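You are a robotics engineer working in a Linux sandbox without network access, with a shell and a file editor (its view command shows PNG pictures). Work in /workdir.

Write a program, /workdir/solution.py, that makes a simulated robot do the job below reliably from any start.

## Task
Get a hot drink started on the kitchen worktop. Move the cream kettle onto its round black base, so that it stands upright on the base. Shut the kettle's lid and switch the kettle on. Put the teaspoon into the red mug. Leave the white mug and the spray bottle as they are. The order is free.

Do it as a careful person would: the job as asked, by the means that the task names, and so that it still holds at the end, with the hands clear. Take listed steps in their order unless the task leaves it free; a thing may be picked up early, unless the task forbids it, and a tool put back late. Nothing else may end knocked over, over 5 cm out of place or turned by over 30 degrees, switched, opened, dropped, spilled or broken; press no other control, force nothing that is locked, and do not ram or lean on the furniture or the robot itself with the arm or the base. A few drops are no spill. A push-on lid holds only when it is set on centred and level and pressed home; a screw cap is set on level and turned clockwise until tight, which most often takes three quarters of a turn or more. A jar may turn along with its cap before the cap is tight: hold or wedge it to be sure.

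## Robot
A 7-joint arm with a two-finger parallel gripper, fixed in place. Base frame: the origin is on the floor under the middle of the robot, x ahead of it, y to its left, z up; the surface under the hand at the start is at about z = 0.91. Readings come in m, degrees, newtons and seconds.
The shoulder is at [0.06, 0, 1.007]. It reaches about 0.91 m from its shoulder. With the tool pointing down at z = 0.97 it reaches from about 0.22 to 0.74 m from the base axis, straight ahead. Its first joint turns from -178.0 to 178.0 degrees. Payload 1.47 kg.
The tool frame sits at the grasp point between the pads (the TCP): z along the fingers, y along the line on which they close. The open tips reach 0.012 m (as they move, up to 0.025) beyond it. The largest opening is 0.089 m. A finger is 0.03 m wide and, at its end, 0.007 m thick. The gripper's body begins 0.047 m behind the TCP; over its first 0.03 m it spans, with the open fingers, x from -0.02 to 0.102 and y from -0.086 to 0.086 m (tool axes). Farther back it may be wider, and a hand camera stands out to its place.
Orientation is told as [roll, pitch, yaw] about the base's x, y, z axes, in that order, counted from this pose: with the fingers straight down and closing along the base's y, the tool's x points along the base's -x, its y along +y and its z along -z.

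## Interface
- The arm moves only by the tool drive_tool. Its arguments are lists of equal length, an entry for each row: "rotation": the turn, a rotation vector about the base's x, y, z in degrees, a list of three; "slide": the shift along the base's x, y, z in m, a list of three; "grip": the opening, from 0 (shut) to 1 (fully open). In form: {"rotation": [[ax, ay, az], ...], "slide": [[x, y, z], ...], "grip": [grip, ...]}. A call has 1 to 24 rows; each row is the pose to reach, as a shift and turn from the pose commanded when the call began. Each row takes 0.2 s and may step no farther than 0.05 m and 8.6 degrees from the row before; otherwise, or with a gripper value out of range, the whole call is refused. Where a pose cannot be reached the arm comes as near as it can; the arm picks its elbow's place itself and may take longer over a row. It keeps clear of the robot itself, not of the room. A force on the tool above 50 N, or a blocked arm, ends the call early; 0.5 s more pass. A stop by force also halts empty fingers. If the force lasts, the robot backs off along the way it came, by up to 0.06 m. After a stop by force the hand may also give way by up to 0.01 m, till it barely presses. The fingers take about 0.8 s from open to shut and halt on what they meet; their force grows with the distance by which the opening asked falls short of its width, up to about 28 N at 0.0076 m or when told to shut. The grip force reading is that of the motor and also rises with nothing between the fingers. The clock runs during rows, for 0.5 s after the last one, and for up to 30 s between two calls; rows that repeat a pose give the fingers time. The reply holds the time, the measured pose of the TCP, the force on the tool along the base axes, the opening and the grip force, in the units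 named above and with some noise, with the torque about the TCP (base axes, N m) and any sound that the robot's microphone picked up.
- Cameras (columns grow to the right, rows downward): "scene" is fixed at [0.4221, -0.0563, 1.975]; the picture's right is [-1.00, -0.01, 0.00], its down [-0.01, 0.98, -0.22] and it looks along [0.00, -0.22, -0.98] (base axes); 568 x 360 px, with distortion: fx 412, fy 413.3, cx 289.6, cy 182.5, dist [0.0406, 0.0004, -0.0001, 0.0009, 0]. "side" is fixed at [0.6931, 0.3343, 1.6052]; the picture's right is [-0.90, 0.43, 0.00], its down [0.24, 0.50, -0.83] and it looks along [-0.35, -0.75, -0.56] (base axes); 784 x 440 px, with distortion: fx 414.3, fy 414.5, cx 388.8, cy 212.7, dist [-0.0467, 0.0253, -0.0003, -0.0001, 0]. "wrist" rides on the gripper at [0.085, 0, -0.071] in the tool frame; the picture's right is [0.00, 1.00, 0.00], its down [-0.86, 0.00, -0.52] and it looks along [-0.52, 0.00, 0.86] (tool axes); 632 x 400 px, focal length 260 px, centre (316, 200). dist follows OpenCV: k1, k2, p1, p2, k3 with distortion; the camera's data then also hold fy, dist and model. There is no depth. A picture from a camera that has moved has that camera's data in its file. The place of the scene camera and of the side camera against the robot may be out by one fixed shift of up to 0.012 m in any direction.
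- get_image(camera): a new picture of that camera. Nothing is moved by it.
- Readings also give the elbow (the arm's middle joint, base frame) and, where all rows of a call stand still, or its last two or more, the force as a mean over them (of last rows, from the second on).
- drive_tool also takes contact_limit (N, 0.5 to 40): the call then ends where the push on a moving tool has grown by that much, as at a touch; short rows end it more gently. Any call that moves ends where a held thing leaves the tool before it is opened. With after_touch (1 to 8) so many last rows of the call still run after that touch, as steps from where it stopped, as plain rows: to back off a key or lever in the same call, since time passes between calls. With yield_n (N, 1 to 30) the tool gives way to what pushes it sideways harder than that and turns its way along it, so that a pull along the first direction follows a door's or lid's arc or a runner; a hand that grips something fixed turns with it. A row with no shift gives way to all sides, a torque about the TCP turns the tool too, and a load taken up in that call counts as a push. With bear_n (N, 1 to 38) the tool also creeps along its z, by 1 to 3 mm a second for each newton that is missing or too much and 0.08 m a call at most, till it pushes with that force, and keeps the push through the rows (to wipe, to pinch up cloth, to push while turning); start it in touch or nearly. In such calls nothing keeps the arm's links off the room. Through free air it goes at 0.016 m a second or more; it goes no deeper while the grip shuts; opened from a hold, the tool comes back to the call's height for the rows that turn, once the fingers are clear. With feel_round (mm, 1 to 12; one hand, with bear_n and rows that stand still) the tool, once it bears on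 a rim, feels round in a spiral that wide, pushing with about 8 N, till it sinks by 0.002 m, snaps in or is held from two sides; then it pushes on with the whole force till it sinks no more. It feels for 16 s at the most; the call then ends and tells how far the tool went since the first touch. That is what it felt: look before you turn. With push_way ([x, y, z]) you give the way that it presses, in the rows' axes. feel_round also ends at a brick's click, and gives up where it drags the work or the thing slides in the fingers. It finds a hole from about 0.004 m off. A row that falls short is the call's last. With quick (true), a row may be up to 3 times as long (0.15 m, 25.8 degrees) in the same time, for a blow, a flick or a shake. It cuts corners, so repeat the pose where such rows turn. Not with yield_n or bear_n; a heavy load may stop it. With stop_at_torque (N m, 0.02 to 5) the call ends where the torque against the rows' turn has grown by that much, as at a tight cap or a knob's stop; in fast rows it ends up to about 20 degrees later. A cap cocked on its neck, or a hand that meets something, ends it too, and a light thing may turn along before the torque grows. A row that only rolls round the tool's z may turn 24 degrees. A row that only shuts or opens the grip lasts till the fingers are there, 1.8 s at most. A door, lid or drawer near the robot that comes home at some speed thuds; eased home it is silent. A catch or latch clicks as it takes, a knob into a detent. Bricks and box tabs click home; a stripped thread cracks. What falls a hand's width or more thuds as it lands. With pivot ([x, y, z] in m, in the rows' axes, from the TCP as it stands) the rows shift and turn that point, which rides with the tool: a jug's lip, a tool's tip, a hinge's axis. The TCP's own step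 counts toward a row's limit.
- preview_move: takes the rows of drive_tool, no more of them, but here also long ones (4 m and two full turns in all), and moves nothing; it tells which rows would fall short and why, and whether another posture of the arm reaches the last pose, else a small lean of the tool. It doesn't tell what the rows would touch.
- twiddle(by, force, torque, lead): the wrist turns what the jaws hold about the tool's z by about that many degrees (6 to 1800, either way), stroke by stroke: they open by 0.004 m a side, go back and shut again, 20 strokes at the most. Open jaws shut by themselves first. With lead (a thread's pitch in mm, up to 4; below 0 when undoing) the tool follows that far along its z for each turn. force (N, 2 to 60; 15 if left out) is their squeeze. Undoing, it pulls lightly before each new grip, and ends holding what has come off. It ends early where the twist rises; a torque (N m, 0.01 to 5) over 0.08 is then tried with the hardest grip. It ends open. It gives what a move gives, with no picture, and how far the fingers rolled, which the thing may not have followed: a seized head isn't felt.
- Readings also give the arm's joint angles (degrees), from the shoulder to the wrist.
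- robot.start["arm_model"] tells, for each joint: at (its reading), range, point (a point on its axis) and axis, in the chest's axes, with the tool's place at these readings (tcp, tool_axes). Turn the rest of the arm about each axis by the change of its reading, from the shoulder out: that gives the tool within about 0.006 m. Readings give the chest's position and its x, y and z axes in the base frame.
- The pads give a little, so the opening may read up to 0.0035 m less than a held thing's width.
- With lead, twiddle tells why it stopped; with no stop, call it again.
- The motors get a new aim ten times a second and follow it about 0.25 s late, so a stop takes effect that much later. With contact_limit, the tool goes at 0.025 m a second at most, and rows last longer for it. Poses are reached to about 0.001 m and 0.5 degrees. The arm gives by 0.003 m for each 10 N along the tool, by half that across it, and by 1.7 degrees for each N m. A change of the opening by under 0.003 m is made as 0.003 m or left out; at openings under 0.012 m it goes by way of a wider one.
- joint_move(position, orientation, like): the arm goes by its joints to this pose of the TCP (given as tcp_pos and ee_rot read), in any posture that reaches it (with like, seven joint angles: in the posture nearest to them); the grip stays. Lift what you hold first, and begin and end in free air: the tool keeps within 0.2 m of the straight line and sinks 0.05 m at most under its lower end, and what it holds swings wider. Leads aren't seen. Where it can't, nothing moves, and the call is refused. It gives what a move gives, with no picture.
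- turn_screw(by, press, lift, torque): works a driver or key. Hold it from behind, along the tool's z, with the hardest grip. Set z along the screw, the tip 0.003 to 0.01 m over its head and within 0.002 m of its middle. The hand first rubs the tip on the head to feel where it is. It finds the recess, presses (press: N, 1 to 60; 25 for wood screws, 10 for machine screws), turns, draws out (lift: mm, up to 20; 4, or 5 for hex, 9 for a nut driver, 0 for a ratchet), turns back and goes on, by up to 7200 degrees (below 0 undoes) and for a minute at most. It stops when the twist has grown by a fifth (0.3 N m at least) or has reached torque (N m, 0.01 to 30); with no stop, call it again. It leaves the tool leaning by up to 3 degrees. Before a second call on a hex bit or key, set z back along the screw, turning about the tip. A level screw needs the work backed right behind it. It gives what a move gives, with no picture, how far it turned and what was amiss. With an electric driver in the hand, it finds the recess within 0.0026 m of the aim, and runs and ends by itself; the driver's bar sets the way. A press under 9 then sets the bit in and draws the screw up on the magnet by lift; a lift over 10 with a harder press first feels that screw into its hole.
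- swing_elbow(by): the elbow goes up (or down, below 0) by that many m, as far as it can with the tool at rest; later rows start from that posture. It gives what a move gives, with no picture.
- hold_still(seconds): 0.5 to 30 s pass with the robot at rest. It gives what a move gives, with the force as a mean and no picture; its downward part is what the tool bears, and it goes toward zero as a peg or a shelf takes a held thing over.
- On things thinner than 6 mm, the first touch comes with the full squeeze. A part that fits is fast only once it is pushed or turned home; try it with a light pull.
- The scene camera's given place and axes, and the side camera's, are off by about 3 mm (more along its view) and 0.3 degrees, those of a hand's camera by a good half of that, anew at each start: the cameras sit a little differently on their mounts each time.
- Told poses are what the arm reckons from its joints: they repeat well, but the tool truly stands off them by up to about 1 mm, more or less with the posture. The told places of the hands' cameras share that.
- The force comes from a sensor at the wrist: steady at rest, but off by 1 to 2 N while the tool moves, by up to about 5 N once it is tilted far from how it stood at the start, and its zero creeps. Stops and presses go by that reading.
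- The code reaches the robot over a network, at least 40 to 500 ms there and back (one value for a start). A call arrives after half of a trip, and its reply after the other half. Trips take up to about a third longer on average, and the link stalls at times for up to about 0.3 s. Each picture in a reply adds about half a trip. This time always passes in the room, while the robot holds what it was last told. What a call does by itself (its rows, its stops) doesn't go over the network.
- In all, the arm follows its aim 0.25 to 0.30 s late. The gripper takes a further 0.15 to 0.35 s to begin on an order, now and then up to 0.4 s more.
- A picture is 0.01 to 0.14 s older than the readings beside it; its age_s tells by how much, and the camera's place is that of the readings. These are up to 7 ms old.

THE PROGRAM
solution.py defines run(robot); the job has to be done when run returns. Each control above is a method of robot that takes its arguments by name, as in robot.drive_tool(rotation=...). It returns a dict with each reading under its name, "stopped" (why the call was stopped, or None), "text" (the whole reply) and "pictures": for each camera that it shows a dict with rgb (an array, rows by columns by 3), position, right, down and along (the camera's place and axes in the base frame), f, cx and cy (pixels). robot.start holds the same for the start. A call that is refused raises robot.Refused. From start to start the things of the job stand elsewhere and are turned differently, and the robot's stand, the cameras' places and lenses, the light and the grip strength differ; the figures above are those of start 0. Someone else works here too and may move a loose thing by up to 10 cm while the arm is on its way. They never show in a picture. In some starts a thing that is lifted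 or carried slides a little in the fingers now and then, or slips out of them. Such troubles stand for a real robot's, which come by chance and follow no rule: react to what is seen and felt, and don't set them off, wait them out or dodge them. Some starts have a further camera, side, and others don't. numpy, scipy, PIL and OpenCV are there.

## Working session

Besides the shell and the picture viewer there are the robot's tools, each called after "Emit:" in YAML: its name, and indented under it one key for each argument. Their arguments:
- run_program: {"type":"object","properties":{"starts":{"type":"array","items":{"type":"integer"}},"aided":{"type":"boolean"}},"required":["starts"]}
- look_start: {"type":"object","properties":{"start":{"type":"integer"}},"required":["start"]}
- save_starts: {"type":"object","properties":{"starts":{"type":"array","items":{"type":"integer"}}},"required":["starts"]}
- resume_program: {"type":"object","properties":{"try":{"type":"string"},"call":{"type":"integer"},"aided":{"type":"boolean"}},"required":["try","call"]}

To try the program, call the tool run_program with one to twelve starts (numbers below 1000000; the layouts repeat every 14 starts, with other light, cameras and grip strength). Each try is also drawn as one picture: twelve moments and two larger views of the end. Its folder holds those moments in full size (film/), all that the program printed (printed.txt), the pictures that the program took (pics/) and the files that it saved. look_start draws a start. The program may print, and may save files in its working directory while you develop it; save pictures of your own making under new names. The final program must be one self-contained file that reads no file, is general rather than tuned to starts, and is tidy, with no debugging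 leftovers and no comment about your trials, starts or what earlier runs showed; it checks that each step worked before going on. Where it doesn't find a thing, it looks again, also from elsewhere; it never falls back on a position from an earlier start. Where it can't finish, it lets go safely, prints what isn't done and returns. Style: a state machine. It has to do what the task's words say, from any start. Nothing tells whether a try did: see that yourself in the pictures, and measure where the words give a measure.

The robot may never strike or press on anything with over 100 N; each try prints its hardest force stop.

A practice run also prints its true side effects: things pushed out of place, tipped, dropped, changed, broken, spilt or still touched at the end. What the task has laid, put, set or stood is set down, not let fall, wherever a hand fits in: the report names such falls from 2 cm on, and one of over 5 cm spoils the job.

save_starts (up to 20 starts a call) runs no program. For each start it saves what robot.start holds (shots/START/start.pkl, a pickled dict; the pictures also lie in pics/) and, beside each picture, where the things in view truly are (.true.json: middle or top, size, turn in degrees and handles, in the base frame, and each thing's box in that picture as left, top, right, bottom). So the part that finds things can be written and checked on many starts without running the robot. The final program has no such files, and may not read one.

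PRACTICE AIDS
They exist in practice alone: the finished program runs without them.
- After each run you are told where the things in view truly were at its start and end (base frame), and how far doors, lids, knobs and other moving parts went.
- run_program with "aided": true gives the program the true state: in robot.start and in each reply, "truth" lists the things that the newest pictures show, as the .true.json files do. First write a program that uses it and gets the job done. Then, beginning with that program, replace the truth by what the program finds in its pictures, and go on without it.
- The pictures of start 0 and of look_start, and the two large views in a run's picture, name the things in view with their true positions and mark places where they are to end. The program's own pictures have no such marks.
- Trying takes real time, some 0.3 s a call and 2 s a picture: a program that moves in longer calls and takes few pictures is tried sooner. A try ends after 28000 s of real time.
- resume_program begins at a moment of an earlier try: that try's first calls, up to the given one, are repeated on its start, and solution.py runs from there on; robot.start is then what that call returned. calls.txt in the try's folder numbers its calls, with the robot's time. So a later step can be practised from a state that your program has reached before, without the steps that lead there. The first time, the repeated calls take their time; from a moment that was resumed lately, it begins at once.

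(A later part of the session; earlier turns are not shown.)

```bash
cd /workdir && cat p2_moves.py
```

```text
# ---------------------------------------------------------------- the kitchen and the moves in it

class Kitchen:
    """What is believed about the room and the things in it."""

    def __init__(self):
        self.room = None
        self.places = {}
        self.lid, self.switch = LID_OPEN, 0.0
        self.spoon_in_mug = False

    def place(self, name):
        if name not in self.places:
            raise Trouble(f"the {name} is not in sight")
        return self.places[name]

    def missing(self):
        names = ["kettle", "base", "red mug", "white mug", "bottle"] + ["spoon"] * (not self.spoon_in_mug)
        return [name for name in names if name not in self.places]

    def resting(self, kettle):
        """The kettle's frame when it stands there: on its base if it is over it."""
        on_base = "base" in self.places and apart(kettle, self.places["base"]) < 0.03
        return standing(*kettle[:2, 3], yaw_of(kettle), TOP + BASE_FLOOR * on_base)

    def with_thing(self, name, frame):
        other = copy.copy(self)
        other.places = {**self.places, name: frame}
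        return other

    def obstacles(self, without=(), lid=None):
        things = Obstacles(self.room)
        for name, frame in self.places.items():
            if name in without:
                continue
            if name == "kettle":
                things.add_kettle(frame, self.lid if lid is None else lid)
            elif name == "base":
                things.add_tube(name, frame, BASE_RADIUS, 0, BASE_RIM)
            elif name == "spoon":
                things.add_balls(name, frame, SPOON_BALLS)
            elif name == "bottle":
                things.add_tube(name, frame, 0.05, 0, 0.19)
                things.add_tube(name, frame, 0.065, 0.19, 0.275)
            else:
                things.add_tube(name, frame, MUG_RADIUS + 0.001, 0, MUG_HEIGHT, inner=MUG_RADIUS - 0.005)
                things.add_balls(name, frame, beads(0.009, *MUG_HANDLE[1:4], gap=0.03))
                if name == "red mug" and self.spoon_in_mug:
                    things.add_tube(name, frame, 0.055, MUG_HEIGHT, 0.135)
        return things


def on_border(room, points):
    """Whether the points lie on or beyond the worktop's borders."""
    x, y, _ = np.moveaxis(at(np.linalg.inv(room), points), -1, 0)
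    return (np.minimum(x, y) < 0.015) | (x > 0.595) | (y > SINK[0][1] - 0.012)


def shifted(frame, shift):
    return pose(shift) @ frame


def backed(frame, distance):
    return frame @ pose(-distance * Z)


def leaning(tilts, sides, rolls):
    """Tool axes that lean from straight down, with the hand to the given sides."""
    for tilt, side, roll in itertools.product(tilts, sides, rolls):
        z = -heading(side) * sind(tilt) - Z * cosd(tilt)
        yield tilt, pointing(z, -heading(side) * cosd(tilt) + Z * sind(tilt)) @ turned(Z, roll)[:3, :3]


BAR_OPENING, BAR_NARROW, BAR_WIDTH, LIFT = 0.045, 0.034, 0.027, 0.038


def kettle_picks(kitchen):
    """Take the handle's bar from the side, with one finger through the loop, and lift.

    The weight is borne best where the bar crosses the pads steeply and the top of the handle lies on that finger.
    """
    kettle, options = kitchen.place("kettle"), []
    for side, pitch, roll in itertools.product((-90, 90), (48, 42, 35, 25), (0, 180)):
        _, axes = next(leaning([90 - pitch], [side], [roll]))
        grip = pose((BAR_X, 0, ARM_Z - 0.0278 / cosd(pitch)), axes)
        hold = kettle @ grip
        below = kettle @ shifted(grip, (0.004, 0, -0.008))
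        options.append(Option([backed(below, 0.085), backed(below, 0.055), below, hold, shifted(hold, LIFT * Z)],
                              (48 - pitch) / 10 + roll / 360, balls_at(np.linalg.inv(grip), KETTLE_BALLS), grip))
    things, laden = kitchen.obstacles(), carrying_kettle(kitchen)
    in_loop = Leg(laden.obstacles, BAR_OPENING)
    return options, [Leg(things, BAR_OPENING), Leg(things, BAR_OPENING, near=("kettle", "handle", "lid")), in_loop, in_loop, laden]


def carrying_kettle(kitchen):
    return Leg(kitchen.obstacles(["kettle"]), BAR_WIDTH, laden=True, rests=("top", "base"))


def out_of_loop(tool):
    below = shifted(tool, -0.006 * Z)
    return [below, backed(below, 0.075)]


def kettle_carries(kitchen, tool, grip, goal):
    """Carry the lifted kettle over the goal, turning it on the way, set it down and draw back."""
    kettle, options = tool @ np.linalg.inv(grip), []
    way = goal[:3, 3] - kettle[:3, 3]
    for turn, (bow, early) in itertools.product(range(-165, 166, 15), ((0, 1 / 3), (0.07, 1 / 3), (0.07, 0.05))):
        poses = [tool]
        for part, turned_part in ((1 / 3, early), (2 / 3, 1 / 3 + early), (1, 1)):
            place = kettle[:3, 3] + way * part - (part < 1) * bow * kitchen.room[:3, 0]
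            poses.append(standing(*place[:2], yaw_of(kettle) + turn * turned_part, kettle[2, 3]) @ grip)
        end = standing(*goal[:2, 3], yaw_of(kettle) + turn, goal[2, 3])
        poses += [end @ grip, out_of_loop(end @ grip)[1]]
        options.append(Option(poses, abs(turn) / 120 + 4 * abs(bow) + abs(early - 1 / 3),
                              balls_at(np.linalg.inv(grip), KETTLE_BALLS), end))
    laden = carrying_kettle(kitchen)
    return options, [laden] * 5 + [Leg(laden.obstacles, BAR_OPENING)]


def kettle_turns(kitchen, turn):
    """Pinch the top of the handle and turn the kettle where it stands."""
    kettle, options = kitchen.place("kettle"), []
    for (tilt, axes), way in itertools.product(leaning((10, 30, 45, 60), range(-120, 121, 20), [0]), (-1, 1)):
        grip = pose(np.array([0.098, 0, ARM_Z]) - 0.012 * axes[:, 2], pointing(axes[:, 2], way * X))
        holds = [kettle @ turned(Z, turn * part) @ grip for part in np.linspace(0, 1, 7)]
        options.append(Option([backed(holds[0], 0.07)] + holds + [backed(holds[-1], 0.06)], tilt / 90 + abs(axes[0, 2]),
                              balls_at(np.linalg.inv(grip), KETTLE_BALLS), grip))
    things = kitchen.obstacles()
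    sliding = Leg(kitchen.obstacles(["kettle"]), BAR_WIDTH, laden=True, rests=("top",))
    return options, [Leg(things, BAR_OPENING), Leg(things, BAR_OPENING, near=("kettle", "handle", "lid"))] \
        + [sliding] * 6 + [Leg(sliding.obstacles, BAR_OPENING)]


def lid_nudges(kitchen):
    """Push the open lid from behind with the shut fingers till it tips over."""
    kettle, options = kitchen.place("kettle"), []
    for tilt, axes in leaning((20, 45, 70), range(-90, 91, 30), range(0, 360, 90)):
        tip = pose(-0.012 * axes[:, 2], axes)
        poses = [kettle @ shifted(tip, point) for point in ((0.125, 0, 0.325), (0.112, 0, 0.3), (0.025, 0, 0.293))]
        options.append(Option(poses + [backed(shifted(poses[-1], 0.01 * Z), 0.03)], abs(axes[0, 1]) / 4))
    before, after = kitchen.obstacles(), kitchen.obstacles(lid=0.0)
    return options, [Leg(before, 0), Leg(before, 0, near=("lid",)), Leg(after, 0), Leg(after, 0)]


def pressing(kitchen, point, depth, tilts, sides, touch):
    """Press straight down on a point of the kettle with the shut fingers."""
    kettle, options = kitchen.place("kettle"), []
    for tilt, axes in leaning(tilts, sides, range(0, 360, 90)):
        contact = kettle @ pose(point - lowest_tip(axes), axes)
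        above = shifted(contact, 0.012 * Z)
        options.append(Option([backed(above, 0.05), above, shifted(contact, -depth * Z)], abs(tilt - tilts[0]) / 30))
    things = kitchen.obstacles()
    close = Leg(things, 0, touch=(touch,), near=("kettle", "base", "top"))
    return options, [Leg(things, 0), close, close]


def lid_presses(kitchen):
    return pressing(kitchen, at(lid_frame(0), KNOB), 0.001, (20, 35, 50, 62), range(0, 360, 30), "lid")


def switch_presses(kitchen):
    sides = SWITCH_SIDE + np.arange(-90, 91, 22.5)
    return pressing(kitchen, at(switch_frame(0), PADDLE), 0.012, (30, 15, 45, 60), sides, "switch")


SPOON_OPENING, SPOON_NARROW = 0.03, 0.016


def spoon_picks(kitchen):
    """Pinch the spoon's handle with the finger tips on the worktop, and lift."""
    spoon, options = kitchen.place("spoon"), []
    for (tilt, axes), skew, bank in itertools.product(leaning((15, 5, 27, -6), [180], (0, 180)), (0, -13, 13), (0, -9, 9, -17, 17)):
        axes = turned(X, bank)[:3, :3] @ axes
        # Fingers that lean sideways need more height, which the handle has nearer the bowl.
        pinch = pose((-0.016 + 0.0006 * abs(bank)) * X)
        hand = pose(np.r_[-tip_reach(0) * axes[:2, 2], -lowest_tip(axes)[2]], axes)
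        hold = shifted(spoon @ pinch @ turned(Z, skew) @ hand, SPOON_OPENING / 2 * abs(sind(bank)) * Z)
        options.append(Option([shifted(hold, 0.07 * Z), shifted(hold, 0.018 * Z), hold, shifted(hold, 0.05 * Z)],
                              abs(tilt - 15) / 20 + abs(skew) / 10 + abs(bank) / 7,
                              balls_at(np.linalg.inv(pinch @ hand), SPOON_BALLS), pinch @ hand))
    things = kitchen.obstacles(["spoon"])
    low = Leg(things, SPOON_OPENING, touch=("top",))
    return options, [Leg(things, SPOON_OPENING), low, low, Leg(things, 0.004, touch=("top",), laden=True, rests=("top",))]


def spoon_shifts(kitchen):
    """Straight shifts over the worktop that bring the spoon no closer to anything, the most freeing first."""
    shifts = np.concatenate([length * heading(np.arange(0, 360, 20)) for length in (0.05, 0.09, 0.13)])
    ways = np.array([[shifted(kitchen.place("spoon"), part * shift) for part in np.linspace(0, 1, 8)] for shift in shifts])
    balls = balls_at(ways, SPOON_BALLS)
    gaps = kitchen.obstacles(["spoon"]).gap(balls.reshape(-1, *SPOON_BALLS.shape), ("top",)).reshape(ways.shape[:2])
    free = (gaps.min(1) > min(gaps[0, 0] - 0.002, 0.01)) & ~on_border(kitchen.room, balls[:, -1, :, :3]).any(1)
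    far = np.maximum(np.linalg.norm(ways[:, -1, :2, 3], axis=1), 0.65)
    order = np.argsort(0.2 * np.linalg.norm(shifts, axis=1) + 0.5 * far - np.minimum(gaps[:, -1], 0.07))
    return shifts[order[free[order]]]


def spoon_drags(kitchen, shift):
    """Press on the spoon's bowl, or across its handle, with the shut fingers and draw it along."""
    spoon, options = kitchen.place("spoon"), []
    across = (-40, 0, 40, 140, 180, 220)
    for along, sides in ((0.048, range(0, 360, 30)), (0, across), (-0.03, across)):
        for tilt, axes in leaning((15, 35, 52), sides, range(0, 360, 90)):
            contact = spoon @ pose((along, 0, 0.008) - lowest_tip(axes), axes)
            above = shifted(contact, 0.018 * Z)
            options.append(Option([backed(above, 0.05), above, contact, shifted(contact, shift), backed(shifted(above, shift), 0.03)],
                                  tilt / 60 - 20 * along))
    things = kitchen.obstacles(["spoon"])
    return options, [Leg(things, 0)] + [Leg(things, 0, touch=("top",), near=("red mug", "white mug"))] * 4


def spoon_drops(kitchen, grip):
    """Lower the spoon into the red mug, bowl first, till it all but stands on the floor."""
    mug, options = kitchen.place("red mug"), []
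    for side, lean in itertools.product(range(0, 360, 15), (22, 12, 2)):
        axes = (turned(Z, side) @ turned(Y, 90 - lean))[:3, :3]
        aside = 0.035 * sind(lean) * heading(side)
        spoon = pose(mug[:3, 3] + aside + (MUG_FLOOR + 0.003) * Z, axes) @ pose(-SPOON_TIP)
        hold = spoon @ grip
        options.append(Option([shifted(hold, 0.115 * Z - aside / 2), hold, backed(hold, 0.05)], abs(lean - 22) / 20,
                              balls_at(np.linalg.inv(grip), SPOON_BALLS), spoon))
    things = kitchen.obstacles(["spoon"])
    return options, [Leg(things, 0.004, laden=True), Leg(things, 0.004, near=("red mug",), laden=True, rests=("top", "red mug")),
                     Leg(things, SPOON_NARROW, near=("red mug",))]


WRIST_CAMERA = pose((0.085, 0, -0.071), pointing(np.array([-0.517, 0, 0.856]), Y))


def in_sight(cameras, points, things, skip):
    """Which points the wrist camera sees from each of these poses, past the open fingers."""
    rays = points - cameras[:, None, :3, 3]
    local = rays @ cameras[:, :3, :3]
    x, y = np.moveaxis(local[..., :2] / np.maximum(local[..., 2:], 1e-3), -1, 0)
    framed = (np.abs(x) < 1.1) & (y > -0.7) & (y < np.where(np.abs(x) < 0.3, 0.55, 0.12))
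    along = points[:, None] - unit(rays)[:, :, None] * np.array([0.04, 0.08, 0.12, 0.17, 0.23])[:, None]
    along = np.concatenate([along, 0 * along[..., :1]], -1)
    return framed & (things.gap(along.reshape(-1, 5, 4), skip + FLAT).reshape(framed.shape) > 0)


def viewpoints(kitchen, planner, points, distances, elevations, skip=(), unlike=()):
    """Poses from which the wrist camera sees many of the points, from a side not used yet."""
    count, random, things = 3000, planner.random, kitchen.obstacles()
    if {"kettle", "bottle"} & set(kitchen.missing()):
        things.boxes.append(("unseen", UNSEEN))
    up, sides = random.uniform(*elevations, (count, 1)), heading(random.uniform(0, 360, count))
    away = sides * cosd(up) + Z * sind(up)
    right = unit(np.cross(away, random.normal(size=(count, 3))))
    cameras = np.tile(np.eye(4), (count, 1, 1))
    cameras[:, :3] = np.stack([right, np.cross(right, away), -away, points.mean(0) + away * random.uniform(*distances, (count, 1))], 2)
    cameras = cameras @ turned(X, -13)
    tools = cameras @ np.linalg.inv(WRIST_CAMERA)
    wrists = np.linalg.norm(tools[:, :3, 3] - 0.25 * tools[:, :3, 2] - planner.arm.shoulder, axis=1)
    near = np.flatnonzero((wrists > 0.25) & (wrists < 0.66))[:600]
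    cameras, tools = cameras[near], tools[near]
    seen = in_sight(cameras, points, things, skip)
    costs = 5 * (1 - seen.mean(1))
    for place in unlike:
        costs += 2 * np.maximum(0, 1 - np.linalg.norm(cameras[:, :3, 3] - place, axis=1) / 0.2)
    return [Option([tools[k]], costs[k]) for k in np.argsort(costs)[:300]], [Leg(things, FULL_OPENING)]
```

```bash
cd /workdir && cat p4_job.py | head -330
```

```text
# ---------------------------------------------------------------- driving the robot

class Body:
    """The robot with its latest readings."""

    def __init__(self, robot):
        self.robot = robot
        self.arm = Arm(robot.start)
        self.planner = Planner(self.arm)
        self.opening = FULL_OPENING
        self.clicks, self.slipped = 0, False
        self.read(robot.start)
        self.aim = self.tool

    def read(self, reply):
        axes = Rotation.from_euler("xyz", reply["ee_rot"], degrees=True).as_matrix() * (-1, 1, -1)
        self.tool, self.joints = pose(reply["tcp_pos"], axes), np.array(reply["joint angles"])
        self.width, self.force = reply["gripper_width"], np.array(reply["ft_force"])
        self.clicks += "click" in reply["text"]
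        self.slipped |= "left the tool" in str(reply["stopped"])
        return reply["stopped"]

    def rows(self, poses, **settings):
        """Drive through these poses, a row each. Tells why the rows were stopped, if they were."""
        poses = np.array(poses)
        stopped = self.read(self.robot.drive_tool(
            rotation=np.degrees(turn_between(self.aim, poses)).tolist(), slide=(poses[:, :3, 3] - self.aim[:3, 3]).tolist(),
            grip=[self.opening / FULL_OPENING] * len(poses), **settings))
        if not stopped:
            self.aim = poses[-1]
        elif "line" in stopped:
            path = [self.aim, *poses]
            line = np.concatenate([[between(a, b, part) for part in np.linspace(0, 1, 11)] for a, b in zip(path, path[1:])])
            self.aim = line[np.argmin(np.linalg.norm(line[:, :3, 3] - self.tool[:3, 3], axis=1))]
        else:
            self.aim = self.tool
        return stopped

    def grip(self, opening):
        if opening != self.opening:
            self.opening, self.slipped = opening, False
            self.rows([self.aim] * 3)

    def weigh(self):
        self.read(self.robot.hold_still(seconds=0.5))
        return -self.force[2]

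    def glide(self, poses, step=0.03, **settings):
        """Go through the poses on straight lines, starting and ending gently."""
        path = [self.aim]
        for goal in poses:
            begin = path[-1]
            count = steps_needed(begin, goal, step / 20, min(7, 300 * step) / 20)
            path += [between(begin, goal, k / count) for k in range(1, count + 1)]
        for stretch in np.array_split(np.arange(1, len(path)), int(np.ceil(len(path) / 300))):
            part = np.linspace(0, 1, int(np.ceil(len(stretch) / 13)) + 1)[1:]
            eased = np.round((len(stretch) - 1) * part ** 2 * (3 - 2 * part)).astype(int)
            stopped = self.rows([path[k] for k in stretch[eased]], **settings)
            if stopped:
                raise Trouble(f"a move was {stopped.split(';')[0]}")
            if steps_needed(self.tool, self.aim, 0.02, 8) > 1:
                raise Trouble("the arm fell short")

    def haul(self, poses):
        """Carry something heavy through the poses in short stretches, no farther than till it shifts in the fingers."""
        width = self.width
        for goal in poses:
            begin = self.aim
            count = steps_needed(begin, goal, 0.035, 14)
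            for k in range(1, count + 1):
                self.glide([between(begin, goal, k / count)], 0.016, contact_limit=5)
                if abs(self.width - width) > 0.002:
                    return

    def touch(self, depth, force, step=0.001):
        """Go down slowly till the push reaches the force. Tells whether it did."""
        count = min(24, int(np.ceil(depth / step)))
        stopped = self.rows([shifted(self.aim, -depth * k / count * Z) for k in range(1, count + 1)], contact_limit=force)
        return bool(stopped)

    def bear_down(self, depth, force):
        """Press down bit by bit, by so much at most. Tells whether it clicked, or else bore the force."""
        clicks, free, lowest = self.clicks, self.force[2], self.tool[2, 3] - depth
        for _ in range(28):
            stopped = self.rows([shifted(self.aim, -0.003 * Z)])
            if stopped or self.clicks > clicks or self.force[2] - free > force:
                return True
            if self.tool[2, 3] < lowest:
                break
        return False

    def follow(self, route):
        """Go through the postures by the joints, in stretches so short that the arm keeps to the plan."""
        for goal in route:
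            count = int(np.ceil(np.abs(goal - self.joints).max() / 18))
            for posture in np.linspace(self.joints, goal, count + 1)[1:]:
                tool = self.arm.forward(posture[None])[1][0]
                angles = Rotation.from_matrix(tool[:3, :3] * (-1, 1, -1)).as_euler("xyz", degrees=True)
                try:
                    stopped = self.read(self.robot.joint_move(position=tool[:3, 3].tolist(), orientation=angles.tolist(),
                                                              like=posture.tolist()))
                    self.aim = self.tool if stopped else tool
                except self.robot.Refused:
                    stopped = self.glide([tool])
                if stopped:
                    raise Trouble(f"a move was stopped: {stopped}")
                planned, reached = self.arm.balls(np.array([posture, self.joints]))[0]
                if np.linalg.norm(planned - reached, axis=1).max() > 0.06:
                    raise Trouble("the arm took another posture")


# ---------------------------------------------------------------- the job

# What a close look at a thing takes in: points in the thing's frame, and the camera's distances and elevations.
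Sight = namedtuple("Sight", "thing points distances elevations skip")
SIGHTS = {
    "kettle": Sight("kettle", np.vstack([(0, 0, 0.2), (0.125, 0, 0.1), ring(0.09, count=6)]), (0.32, 0.42), (30, 55), ("kettle", "handle", "lid")),
    "switch": Sight("kettle", at(switch_frame(0), LAMP + ring(0.012, count=4)), (0.24, 0.34), (35, 65), ()),
    "red mug": Sight("red mug", np.vstack([0.13 * Z, ring(0.04, MUG_HEIGHT, 6)]), (0.2, 0.28), (62, 88), ("red mug",)),
    "spoon": Sight("spoon", SPOON_BALLS[::3, :3], (0.24, 0.34), (50, 88), ()),
}

# How a thing was taken: by which plan, the fingers' opening, the weight without it, and the troubles up to then.
Taking = namedtuple("Taking", "plan width unladen troubles")


class Job:
    """The state machine. Each state is a method that returns the next state, or None at the end."""

    TRIES, TROUBLES, GIVE = 8, 16, 0.002

    def __init__(self, robot):
        self.body, self.kitchen = Body(robot), Kitchen()
        self.planner = self.body.planner
        self.eyes = Eyes(self.body, self.kitchen)
        self.lid_latched = self.switched_on = False
        self.tries = dict.fromkeys(self.goals(), 0)
        self.held = self.grip = self.hang = self.taken = self.way_back = None
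        self.troubles = 0

    def run(self):
        state = self.find_room
        while state:
            print(state.__name__.replace("_", " "))
            try:
                state = state()
            except (Trouble, self.body.robot.Refused) as trouble:
                print(f"  trouble: {trouble}")
                self.troubles += 1
                state = self.recover if self.troubles < self.TROUBLES + 4 else self.finish

    # ------------------------------------------------------------ what is to be done

    def goals(self):
        kettle, base = (self.kitchen.places.get(name) for name in ("kettle", "base"))
        seated = kettle is not None and base is not None and apart(kettle, base) < (0.01 if self.switched_on else 0.007)
        return {"shut the lid": self.lid_latched and self.kitchen.lid == LID_SHUT,
                "stand the kettle on its base": seated,
                "put the teaspoon into the red mug": self.kitchen.spoon_in_mug,
                "switch the kettle on": self.switched_on and seated}

    def decide(self):
        """Take the open step that was tried least. The switch waits for the other steps."""
        steps = (self.press_lid if self.kitchen.lid == LID_SHUT else self.tip_lid, self.lift_kettle,
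                 self.take_spoon if "spoon" in self.kitchen.places else self.inspect_mug, self.press_switch)
        done = self.goals()
        waiting = [(self.tries[goal], k, goal) for k, goal in enumerate(done) if not done[goal] and self.tries[goal] < self.TRIES]
        ready = [entry for entry in waiting if entry[1] < 3]
        if not ready and all(list(done.values())[:2]):
            ready = waiting
        if not ready:
            return self.finish
        _, k, goal = min(ready)
        self.tries[goal] += 1
        return steps[k]

    # ------------------------------------------------------------ shared parts of the states

    def travel(self, plans, leg, load=None, accept=None):
        """Go to the beginning of the best plan to which there is a free way."""
        verdicts, searches = {}, 0
        for plan in plans:
            key = plan.poses.tobytes()
            if accept and not verdicts.get(key, True):
                continue
            verdicts[key] = verdicts.get(key) or not accept or accept(plan, 0.0)
            if verdicts[key]:
                route = self.planner.route(self.body.joints, plan.first, leg, load)
                if route:
                    self.body.follow(route)
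                    return
                searches += 1
            if searches > 10:
                break
        raise Trouble("no free way for the arm")

    def reach(self, moves, thing, accept=None):
        """Go to where a move begins, look again, and plan the move anew from there."""
        body = self.body
        for attempt in range(4):
            options, legs = moves()
            if not self.held:
                body.grip(legs[0].opening)
            load = options[0].load if legs[0].laden else None
            self.travel(self.planner.plans(options, legs, body.joints), legs[0], load, accept)
            self.eyes.look(self.held)
            if not (attempt or self.held or thing in self.eyes.confirmed):
                self.inspect(thing)
                continue
            options, legs = moves()
            near = [option._replace(poses=[body.tool] + option.poses) for option in options
                    if steps_needed(body.tool, option.poses[0], 0.04, 14) == 1]
            for plan in self.planner.plans(near, legs[:1] + legs, body.joints, body.joints, self.GIVE)[:4]:
                if not accept or accept(plan, self.GIVE):
                    self.way_back = [body.tool]
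                    return plan
        raise Trouble(f"the {thing} keeps being elsewhere")

    def view(self, points, distances, elevations, skip, stands):
        """Look at the points with the wrist camera, from a place unlike the earlier stands."""
        body = self.body
        body.grip(FULL_OPENING)
        options, legs = viewpoints(self.kitchen, self.planner, points, distances, elevations, skip, stands)
        self.travel(self.planner.plans(options, legs, body.joints), legs[0])
        stands.append((body.tool @ WRIST_CAMERA)[:3, 3])
        self.eyes.look()

    def inspect(self, what, shows=None):
        """Look closely, from up to three places, till the pictures show what is hoped for. Tells whether they did."""
        sight, stands = SIGHTS[what], []
        for _ in range(3):
            self.view(at(self.kitchen.place(sight.thing), sight.points), *sight[2:], stands)
            if shows() if shows else sight.thing in self.eyes.confirmed:
                return True
        return False

    def draw_back(self, poses):
        self.body.glide(poses, 0.02)
        self.way_back = None

    def release(self):
        """Open the fingers and draw them clear of what they held."""
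        body, held = self.body, self.held
        if held == "kettle":
            self.eyes.expect(held, self.kitchen.resting(body.aim @ np.linalg.inv(self.grip)), spread(0.006, 0.0015, 0.8, 5))
        body.grip(BAR_OPENING if held == "kettle" else SPOON_NARROW)
        self.held, self.way_back = None, out_of_loop(body.aim) if held == "kettle" else [backed(body.aim, 0.05)]
        self.draw_back(self.way_back)

    def press(self, plan, travel):
        """Press a part home that goes down so far. Tells whether the fingers felt it."""
        body = self.body
        body.glide([*plan.poses[1:3], shifted(plan.poses[2], -0.006 * Z)], 0.02, contact_limit=10)
        self.way_back = [plan.poses[2], plan.poses[1]]
        felt = body.bear_down(0.012 + travel, 36)
        body.glide([plan.poses[2]], 0.01)
        self.draw_back([plan.poses[1]])
        return felt

    def watch_kettle(self):
        """See how the held kettle hangs. The grip becomes that with which it will stand level."""
        tool = self.body.tool
        self.eyes.look_past_kettle(self.hang)
        seen = self.kitchen.place("kettle")
        level = standing(*at(seen, 0.1 * Z)[:2], yaw_of(seen), (tool @ np.linalg.inv(self.grip))[2, 3])
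        self.hang, self.grip = np.linalg.inv(seen) @ tool, np.linalg.inv(level) @ tool
        return seen

    def carries(self, kitchen, tool, joints, grip, give=0.0):
        """The best way to carry the kettle onto its base after which its switch can be reached."""
        options, legs = kettle_carries(kitchen, tool, grip, shifted(kitchen.place("base"), BASE_FLOOR * Z))
        for plan in self.planner.plans(options, legs, joints, joints, give)[:25]:
            if len(self.planner.plans(*switch_presses(kitchen.with_thing("kettle", plan.note)), plan.last)) > 25 - 4000 * give:
                return plan
        return None

    def can_move_kettle(self, kitchen):
        picks = self.planner.plans(*kettle_picks(kitchen), self.body.joints)
        return any(self.carries(kitchen, pick.poses[-1], pick.last, pick.note) for pick in picks[:60:2])

    def leads_into_mug(self, pick, give=0.0):
        return len(self.planner.plans(*spoon_drops(self.kitchen, pick.note), pick.last, give=give)) > 5

    def can_take_spoon(self, kitchen):
        grips = {}
        for pick in self.planner.plans(*spoon_picks(kitchen), self.body.joints):
            grips.setdefault(pick.note.tobytes(), pick)
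        return any(map(self.leads_into_mug, grips.values()))

    # ------------------------------------------------------------ states: getting to know the kitchen

    def find_room(self):
        home = self.body.joints
        for turn in (0, 25, 50, -25, -50):
            self.body.follow([home + turn * np.eye(7)[0]])
            if self.eyes.find_room():
                return self.survey
        print("  the worktop is not in sight")
        return self.finish

    def survey(self):
        """Look over the worktop, from ever new places while a thing is missing."""
        kitchen, stands, seen = self.kitchen, [], set()
        for count, middle in enumerate((0.22, 0.58) * 3):
            spots = [(x, middle + y, z) for x in (0.03, 0.2, 0.37, 0.54) for y in (-0.2, 0, 0.2) for z in (0.01, 0.03 + 0.3 * x)]
            self.view(at(kitchen.room, spots), (0.46, 0.6), (50, 85), (*kitchen.places, "handle", "lid"), stands)
            seen |= self.eyes.confirmed
            if count and not kitchen.missing() and seen >= set(kitchen.places):
                break
        return self.decide

    # ------------------------------------------------------------ states: the lid

    def tip_lid(self):
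        body, kitchen = self.body, self.kitchen
        plan = self.reach(lambda: lid_nudges(kitchen), "kettle")
        self.lid_latched = False
        body.glide(plan.poses[1:3], 0.02, contact_limit=6)
        body.glide(plan.poses[3:4], 0.006, contact_limit=6)
        self.draw_back(plan.poses[4:])
        kitchen.lid = LID_SHUT
        self.eyes.look()
        if kitchen.lid != LID_SHUT:
            raise Trouble("the lid stayed open")
        return self.press_lid

    def press_lid(self):
        plan = self.reach(lambda: lid_presses(self.kitchen), "kettle")
```

```bash
cd /workdir && cat p4_job.py | tail -n +331
```

```text
        if self.kitchen.lid != LID_SHUT:
            raise Trouble("the lid is open")
        self.lid_latched = self.press(plan, 0.006)
        if not self.lid_latched:
            raise Trouble("the lid did not catch")
        return self.decide

    # ------------------------------------------------------------ states: the kettle

    def lift_kettle(self):
        body, kitchen = self.body, self.kitchen
        if not self.can_move_kettle(kitchen):
            return self.turn_kettle
        plan = self.reach(lambda: kettle_picks(kitchen), "kettle",
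                          lambda pick, give: self.carries(kitchen, pick.poses[-1], pick.last, pick.note, give))
        body.glide([*plan.poses[1:3], backed(plan.poses[3], 0.006)], 0.02, contact_limit=6)
        body.rows([plan.poses[3]], contact_limit=6)
        unladen = body.weigh()
        self.way_back = [plan.poses[3], plan.poses[1]]
        body.grip(BAR_NARROW)
        body.glide([plan.poses[4]], 0.008)
        body.grip(0)
        if not 0.018 < body.width < 0.036:
            body.grip(BAR_OPENING)
            raise Trouble("the fingers missed the handle")
        self.held, self.taken = "kettle", Taking(plan, body.width, unladen, self.troubles)
        self.grip = self.hang = plan.note
        self.switched_on, self.way_back, kitchen.switch = False, None, 0.0
        body.glide([plan.poses[5]], 0.008)
        return self.carry_kettle

    def carry_kettle(self):
        body, kitchen = self.body, self.kitchen
        for _ in range(10):
            if body.weigh() - self.taken.unladen < 0.4 * KETTLE_WEIGHT:
                print("  the kettle does not hang in the hand")
                return self.let_go
            seen = self.watch_kettle()
            kettle = body.aim @ np.linalg.inv(self.grip)
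            way = apart(kettle, kitchen.place("base"))
            if way < 0.012:
                return self.set_kettle_down
            if seen[2, 2] < cosd(5) and way > 0.19 and apart(body.aim, self.taken.plan.poses[5]) > 0.02:
                print("  the kettle has slid in the fingers")
                return self.let_go
            # A kettle that sags pushes the fingers apart. Its foot has to clear the base's rim all the same.
            sag = np.clip(4 * (body.width - self.taken.width - 0.001), 0, 0.035)
            foot = min(kettle[2, 3] - sag, at(seen, ring(0.078))[:, 2].min() + 0.004)
            if foot < TOP + LIFT - 0.003:
                body.glide([shifted(body.aim, (TOP + LIFT - foot) * Z)], 0.008)
            plan = self.carries(kitchen, body.aim, body.joints, self.grip, 2 * self.GIVE)
            if not plan:
                break
            body.haul(plan.poses[1:3 if way > 0.2 else 4])
        raise Trouble("no way to carry the kettle to its base")

    def set_kettle_down(self):
        body, kitchen = self.body, self.kitchen
        kettle = body.aim @ np.linalg.inv(self.grip)
        seat = standing(*kitchen.place("base")[:2, 3], yaw_of(kettle), TOP + BASE_FLOOR)
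        body.glide([shifted(seat, (kettle[2, 3] - seat[2, 3] - 0.008) * Z) @ self.grip], 0.008)
        if not body.touch(body.aim[2, 3] - (seat @ self.grip)[2, 3] + 0.035, 10):
            raise Trouble("the kettle met no base")
        self.hang = self.grip
        if apart(self.watch_kettle(), kitchen.place("base")) > 0.015:
            raise Trouble("the kettle is not over its base")
        self.release()
        return self.inspect_kettle

    def inspect_kettle(self):
        self.inspect("kettle", lambda: {"kettle", "base"} <= self.eyes.confirmed)
        return self.decide

    def turn_kettle(self):
        """Turn the kettle where it stands, so that its handle can be taken."""
        body, kitchen = self.body, self.kitchen
        for turn in (45, -45, 70, -70, 100, -100):
            after = kitchen.place("kettle") @ turned(Z, turn)
            if self.planner.plans(*kettle_turns(kitchen, turn), body.joints) and self.can_move_kettle(kitchen.with_thing("kettle", after)):
                break
        else:
            raise Trouble("the kettle's handle is out of reach")
        plan = self.reach(lambda: kettle_turns(kitchen, turn), "kettle")
        body.glide(plan.poses[1:3], 0.02, contact_limit=6)
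        try:
            body.grip(0)
            if not 0.016 < body.width < 0.036:
                raise Trouble("the fingers missed the handle")
            body.glide(plan.poses[3:9], 0.01)
        finally:
            body.grip(BAR_OPENING)
            self.way_back = [backed(body.aim, 0.06)]
            self.eyes.expect("kettle", kitchen.resting(body.aim @ np.linalg.inv(plan.note)), spread(0.008, 0.0003, 0.05, 8))
        self.draw_back(self.way_back)
        return self.inspect_kettle

    # ------------------------------------------------------------ states: the teaspoon

    def take_spoon(self):
        body, kitchen = self.body, self.kitchen
        if not self.can_take_spoon(kitchen):
            return self.drag_spoon
        plan = self.reach(lambda: spoon_picks(kitchen), "spoon", self.leads_into_mug)
        body.glide(plan.poses[1:3], 0.02, contact_limit=6)
        body.glide([shifted(plan.poses[3], 0.005 * Z)], 0.005, contact_limit=4)
        body.touch(0.01, 3, 0.0007)
        body.grip(SPOON_NARROW)
        if abs(body.aim[2, 1]) > 0.08:
            body.touch(0.004, 2, 0.0007)
        body.grip(0)
        if body.width < 0.0025:
            body.grip(SPOON_NARROW)
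            raise Trouble("the fingers missed the spoon")
        self.held, self.grip, self.taken = "spoon", plan.note, Taking(plan, body.width, 0.0, self.troubles)
        self.eyes.forget("spoon")
        body.glide([plan.poses[4]], 0.01)
        self.way_back = None
        if abs(body.width - self.taken.width) > 0.0015:
            print("  the spoon shifts in the fingers")
            return self.let_go
        return self.put_spoon

    def drag_spoon(self):
        """Draw the spoon to where there is room to pinch it."""
        body, kitchen = self.body, self.kitchen
        for shift in spoon_shifts(kitchen)[:12]:
            after = kitchen.with_thing("spoon", shifted(kitchen.place("spoon"), shift))
            if len(self.planner.plans(*spoon_drags(kitchen, shift), body.joints)) > 10 and self.can_take_spoon(after):
                break
        else:
            raise Trouble("the spoon is out of reach")
        plan = self.reach(lambda: spoon_drags(kitchen, shift), "spoon")
        body.glide(plan.poses[1:3], 0.02, contact_limit=6)
        body.touch(0.024, 3)
        down = shifted(body.aim, -0.002 * Z)
        self.way_back = [shifted(plan.poses[5], 0.02 * Z)]
        body.glide([down, shifted(down, shift)], 0.01, contact_limit=15)
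        self.eyes.expect("spoon", shifted(kitchen.place("spoon"), shift), spread(0.005, 0.0003, 0.05, 8))
        self.draw_back(plan.poses[5:])
        self.inspect("spoon")
        return self.decide

    def put_spoon(self):
        body, kitchen = self.body, self.kitchen
        plan = self.reach(lambda: spoon_drops(kitchen, self.grip), "red mug")
        mug = kitchen.place("red mug")
        body.glide([plan.poses[1], shifted(plan.poses[2], 0.022 * Z)], 0.01, contact_limit=4)
        body.touch(0.022, 3, 0.002)
        self.eyes.look("spoon")
        if "red mug" not in self.eyes.confirmed or apart(mug, kitchen.place("red mug")) > 0.02:
            raise Trouble("the red mug is not seen round the spoon")
        self.release()
        return self.inspect_mug

    def inspect_mug(self):
        kitchen, seen = self.kitchen, False
        kitchen.spoon_in_mug = True
        try:
            seen = self.inspect("red mug", self.eyes.rim_broken)
        finally:
            kitchen.spoon_in_mug = seen
        if not seen:
            raise Trouble("the spoon is not seen in the mug")
        return self.decide

    # ------------------------------------------------------------ states: the switch

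    def press_switch(self):
        plan = self.reach(lambda: switch_presses(self.kitchen), "kettle")
        if not self.press(plan, 0.012):
            raise Trouble("the fingers missed the switch")
        return self.inspect_switch

    def inspect_switch(self):
        self.kitchen.switch = SWITCH_ON
        self.switched_on = self.inspect("switch", self.eyes.lamp_lit)
        if not self.switched_on:
            self.kitchen.switch = 0.0
            raise Trouble("the kettle's lamp is not lit")
        return self.decide

    # ------------------------------------------------------------ states: after a trouble, and the end

    def recover(self):
        """Draw the hand out. Go on with what it still holds, or else look at everything anew."""
        body = self.body
        if self.held and (body.slipped or body.width < 0.001):
            print(f"  the {self.held} slipped out")
            if self.held == "kettle":
                self.eyes.expect("kettle", self.kitchen.resting(body.aim @ np.linalg.inv(self.grip)), spread(0.015, 0.0003, 0.05, 12))
            self.held, self.way_back = None, [backed(body.aim, 0.07)]
            if body.width > 0.015:
                body.grip(BAR_OPENING)
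        way, self.way_back = self.way_back, None
        if way:
            body.glide(way, 0.02, contact_limit=20)
        if self.held and self.taken and self.troubles < min(self.taken.troubles + 3, self.TROUBLES):
            return self.carry_kettle if self.held == "kettle" else self.put_spoon
        if self.held:
            return self.put_back if self.taken else self.let_go
        if self.troubles >= self.TROUBLES:
            return self.finish
        return self.find_room if self.kitchen.room is None else self.survey

    def put_back(self):
        """Bring what is held to where it was taken from."""
        body, kitchen = self.body, self.kitchen
        pick, self.taken = self.taken.plan, None
        if self.held == "kettle":
            kettle = body.aim @ np.linalg.inv(self.grip)
            body.glide([shifted(body.aim, max(0.0, TOP + LIFT - kettle[2, 3]) * Z)], 0.008)
            options, legs = kettle_carries(kitchen, body.aim, self.grip, pick.poses[4] @ np.linalg.inv(pick.note))
            for plan in self.planner.plans(options, legs, body.joints, body.joints, 2 * self.GIVE)[:1]:
                body.glide(plan.poses[1:4], 0.016, contact_limit=5)
        else:
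            leg = Leg(kitchen.obstacles(), 0.004, laden=True)
            body.follow(self.planner.route(body.joints, pick.last, leg, balls_at(np.linalg.inv(self.grip), SPOON_BALLS)) or [])
        return self.let_go

    def let_go(self):
        """Lower what is held till it rests on something, and only then open the fingers."""
        self.taken = None
        for _ in range(8):
            if self.body.touch(0.048, 9 if self.held == "kettle" else 3, 0.002):
                break
        self.release()
        return self.recover

    def finish(self):
        for goal, done in self.goals().items():
            if not done:
                print(f"not done: {goal}")


def run(robot):
    Job(robot).run()
```

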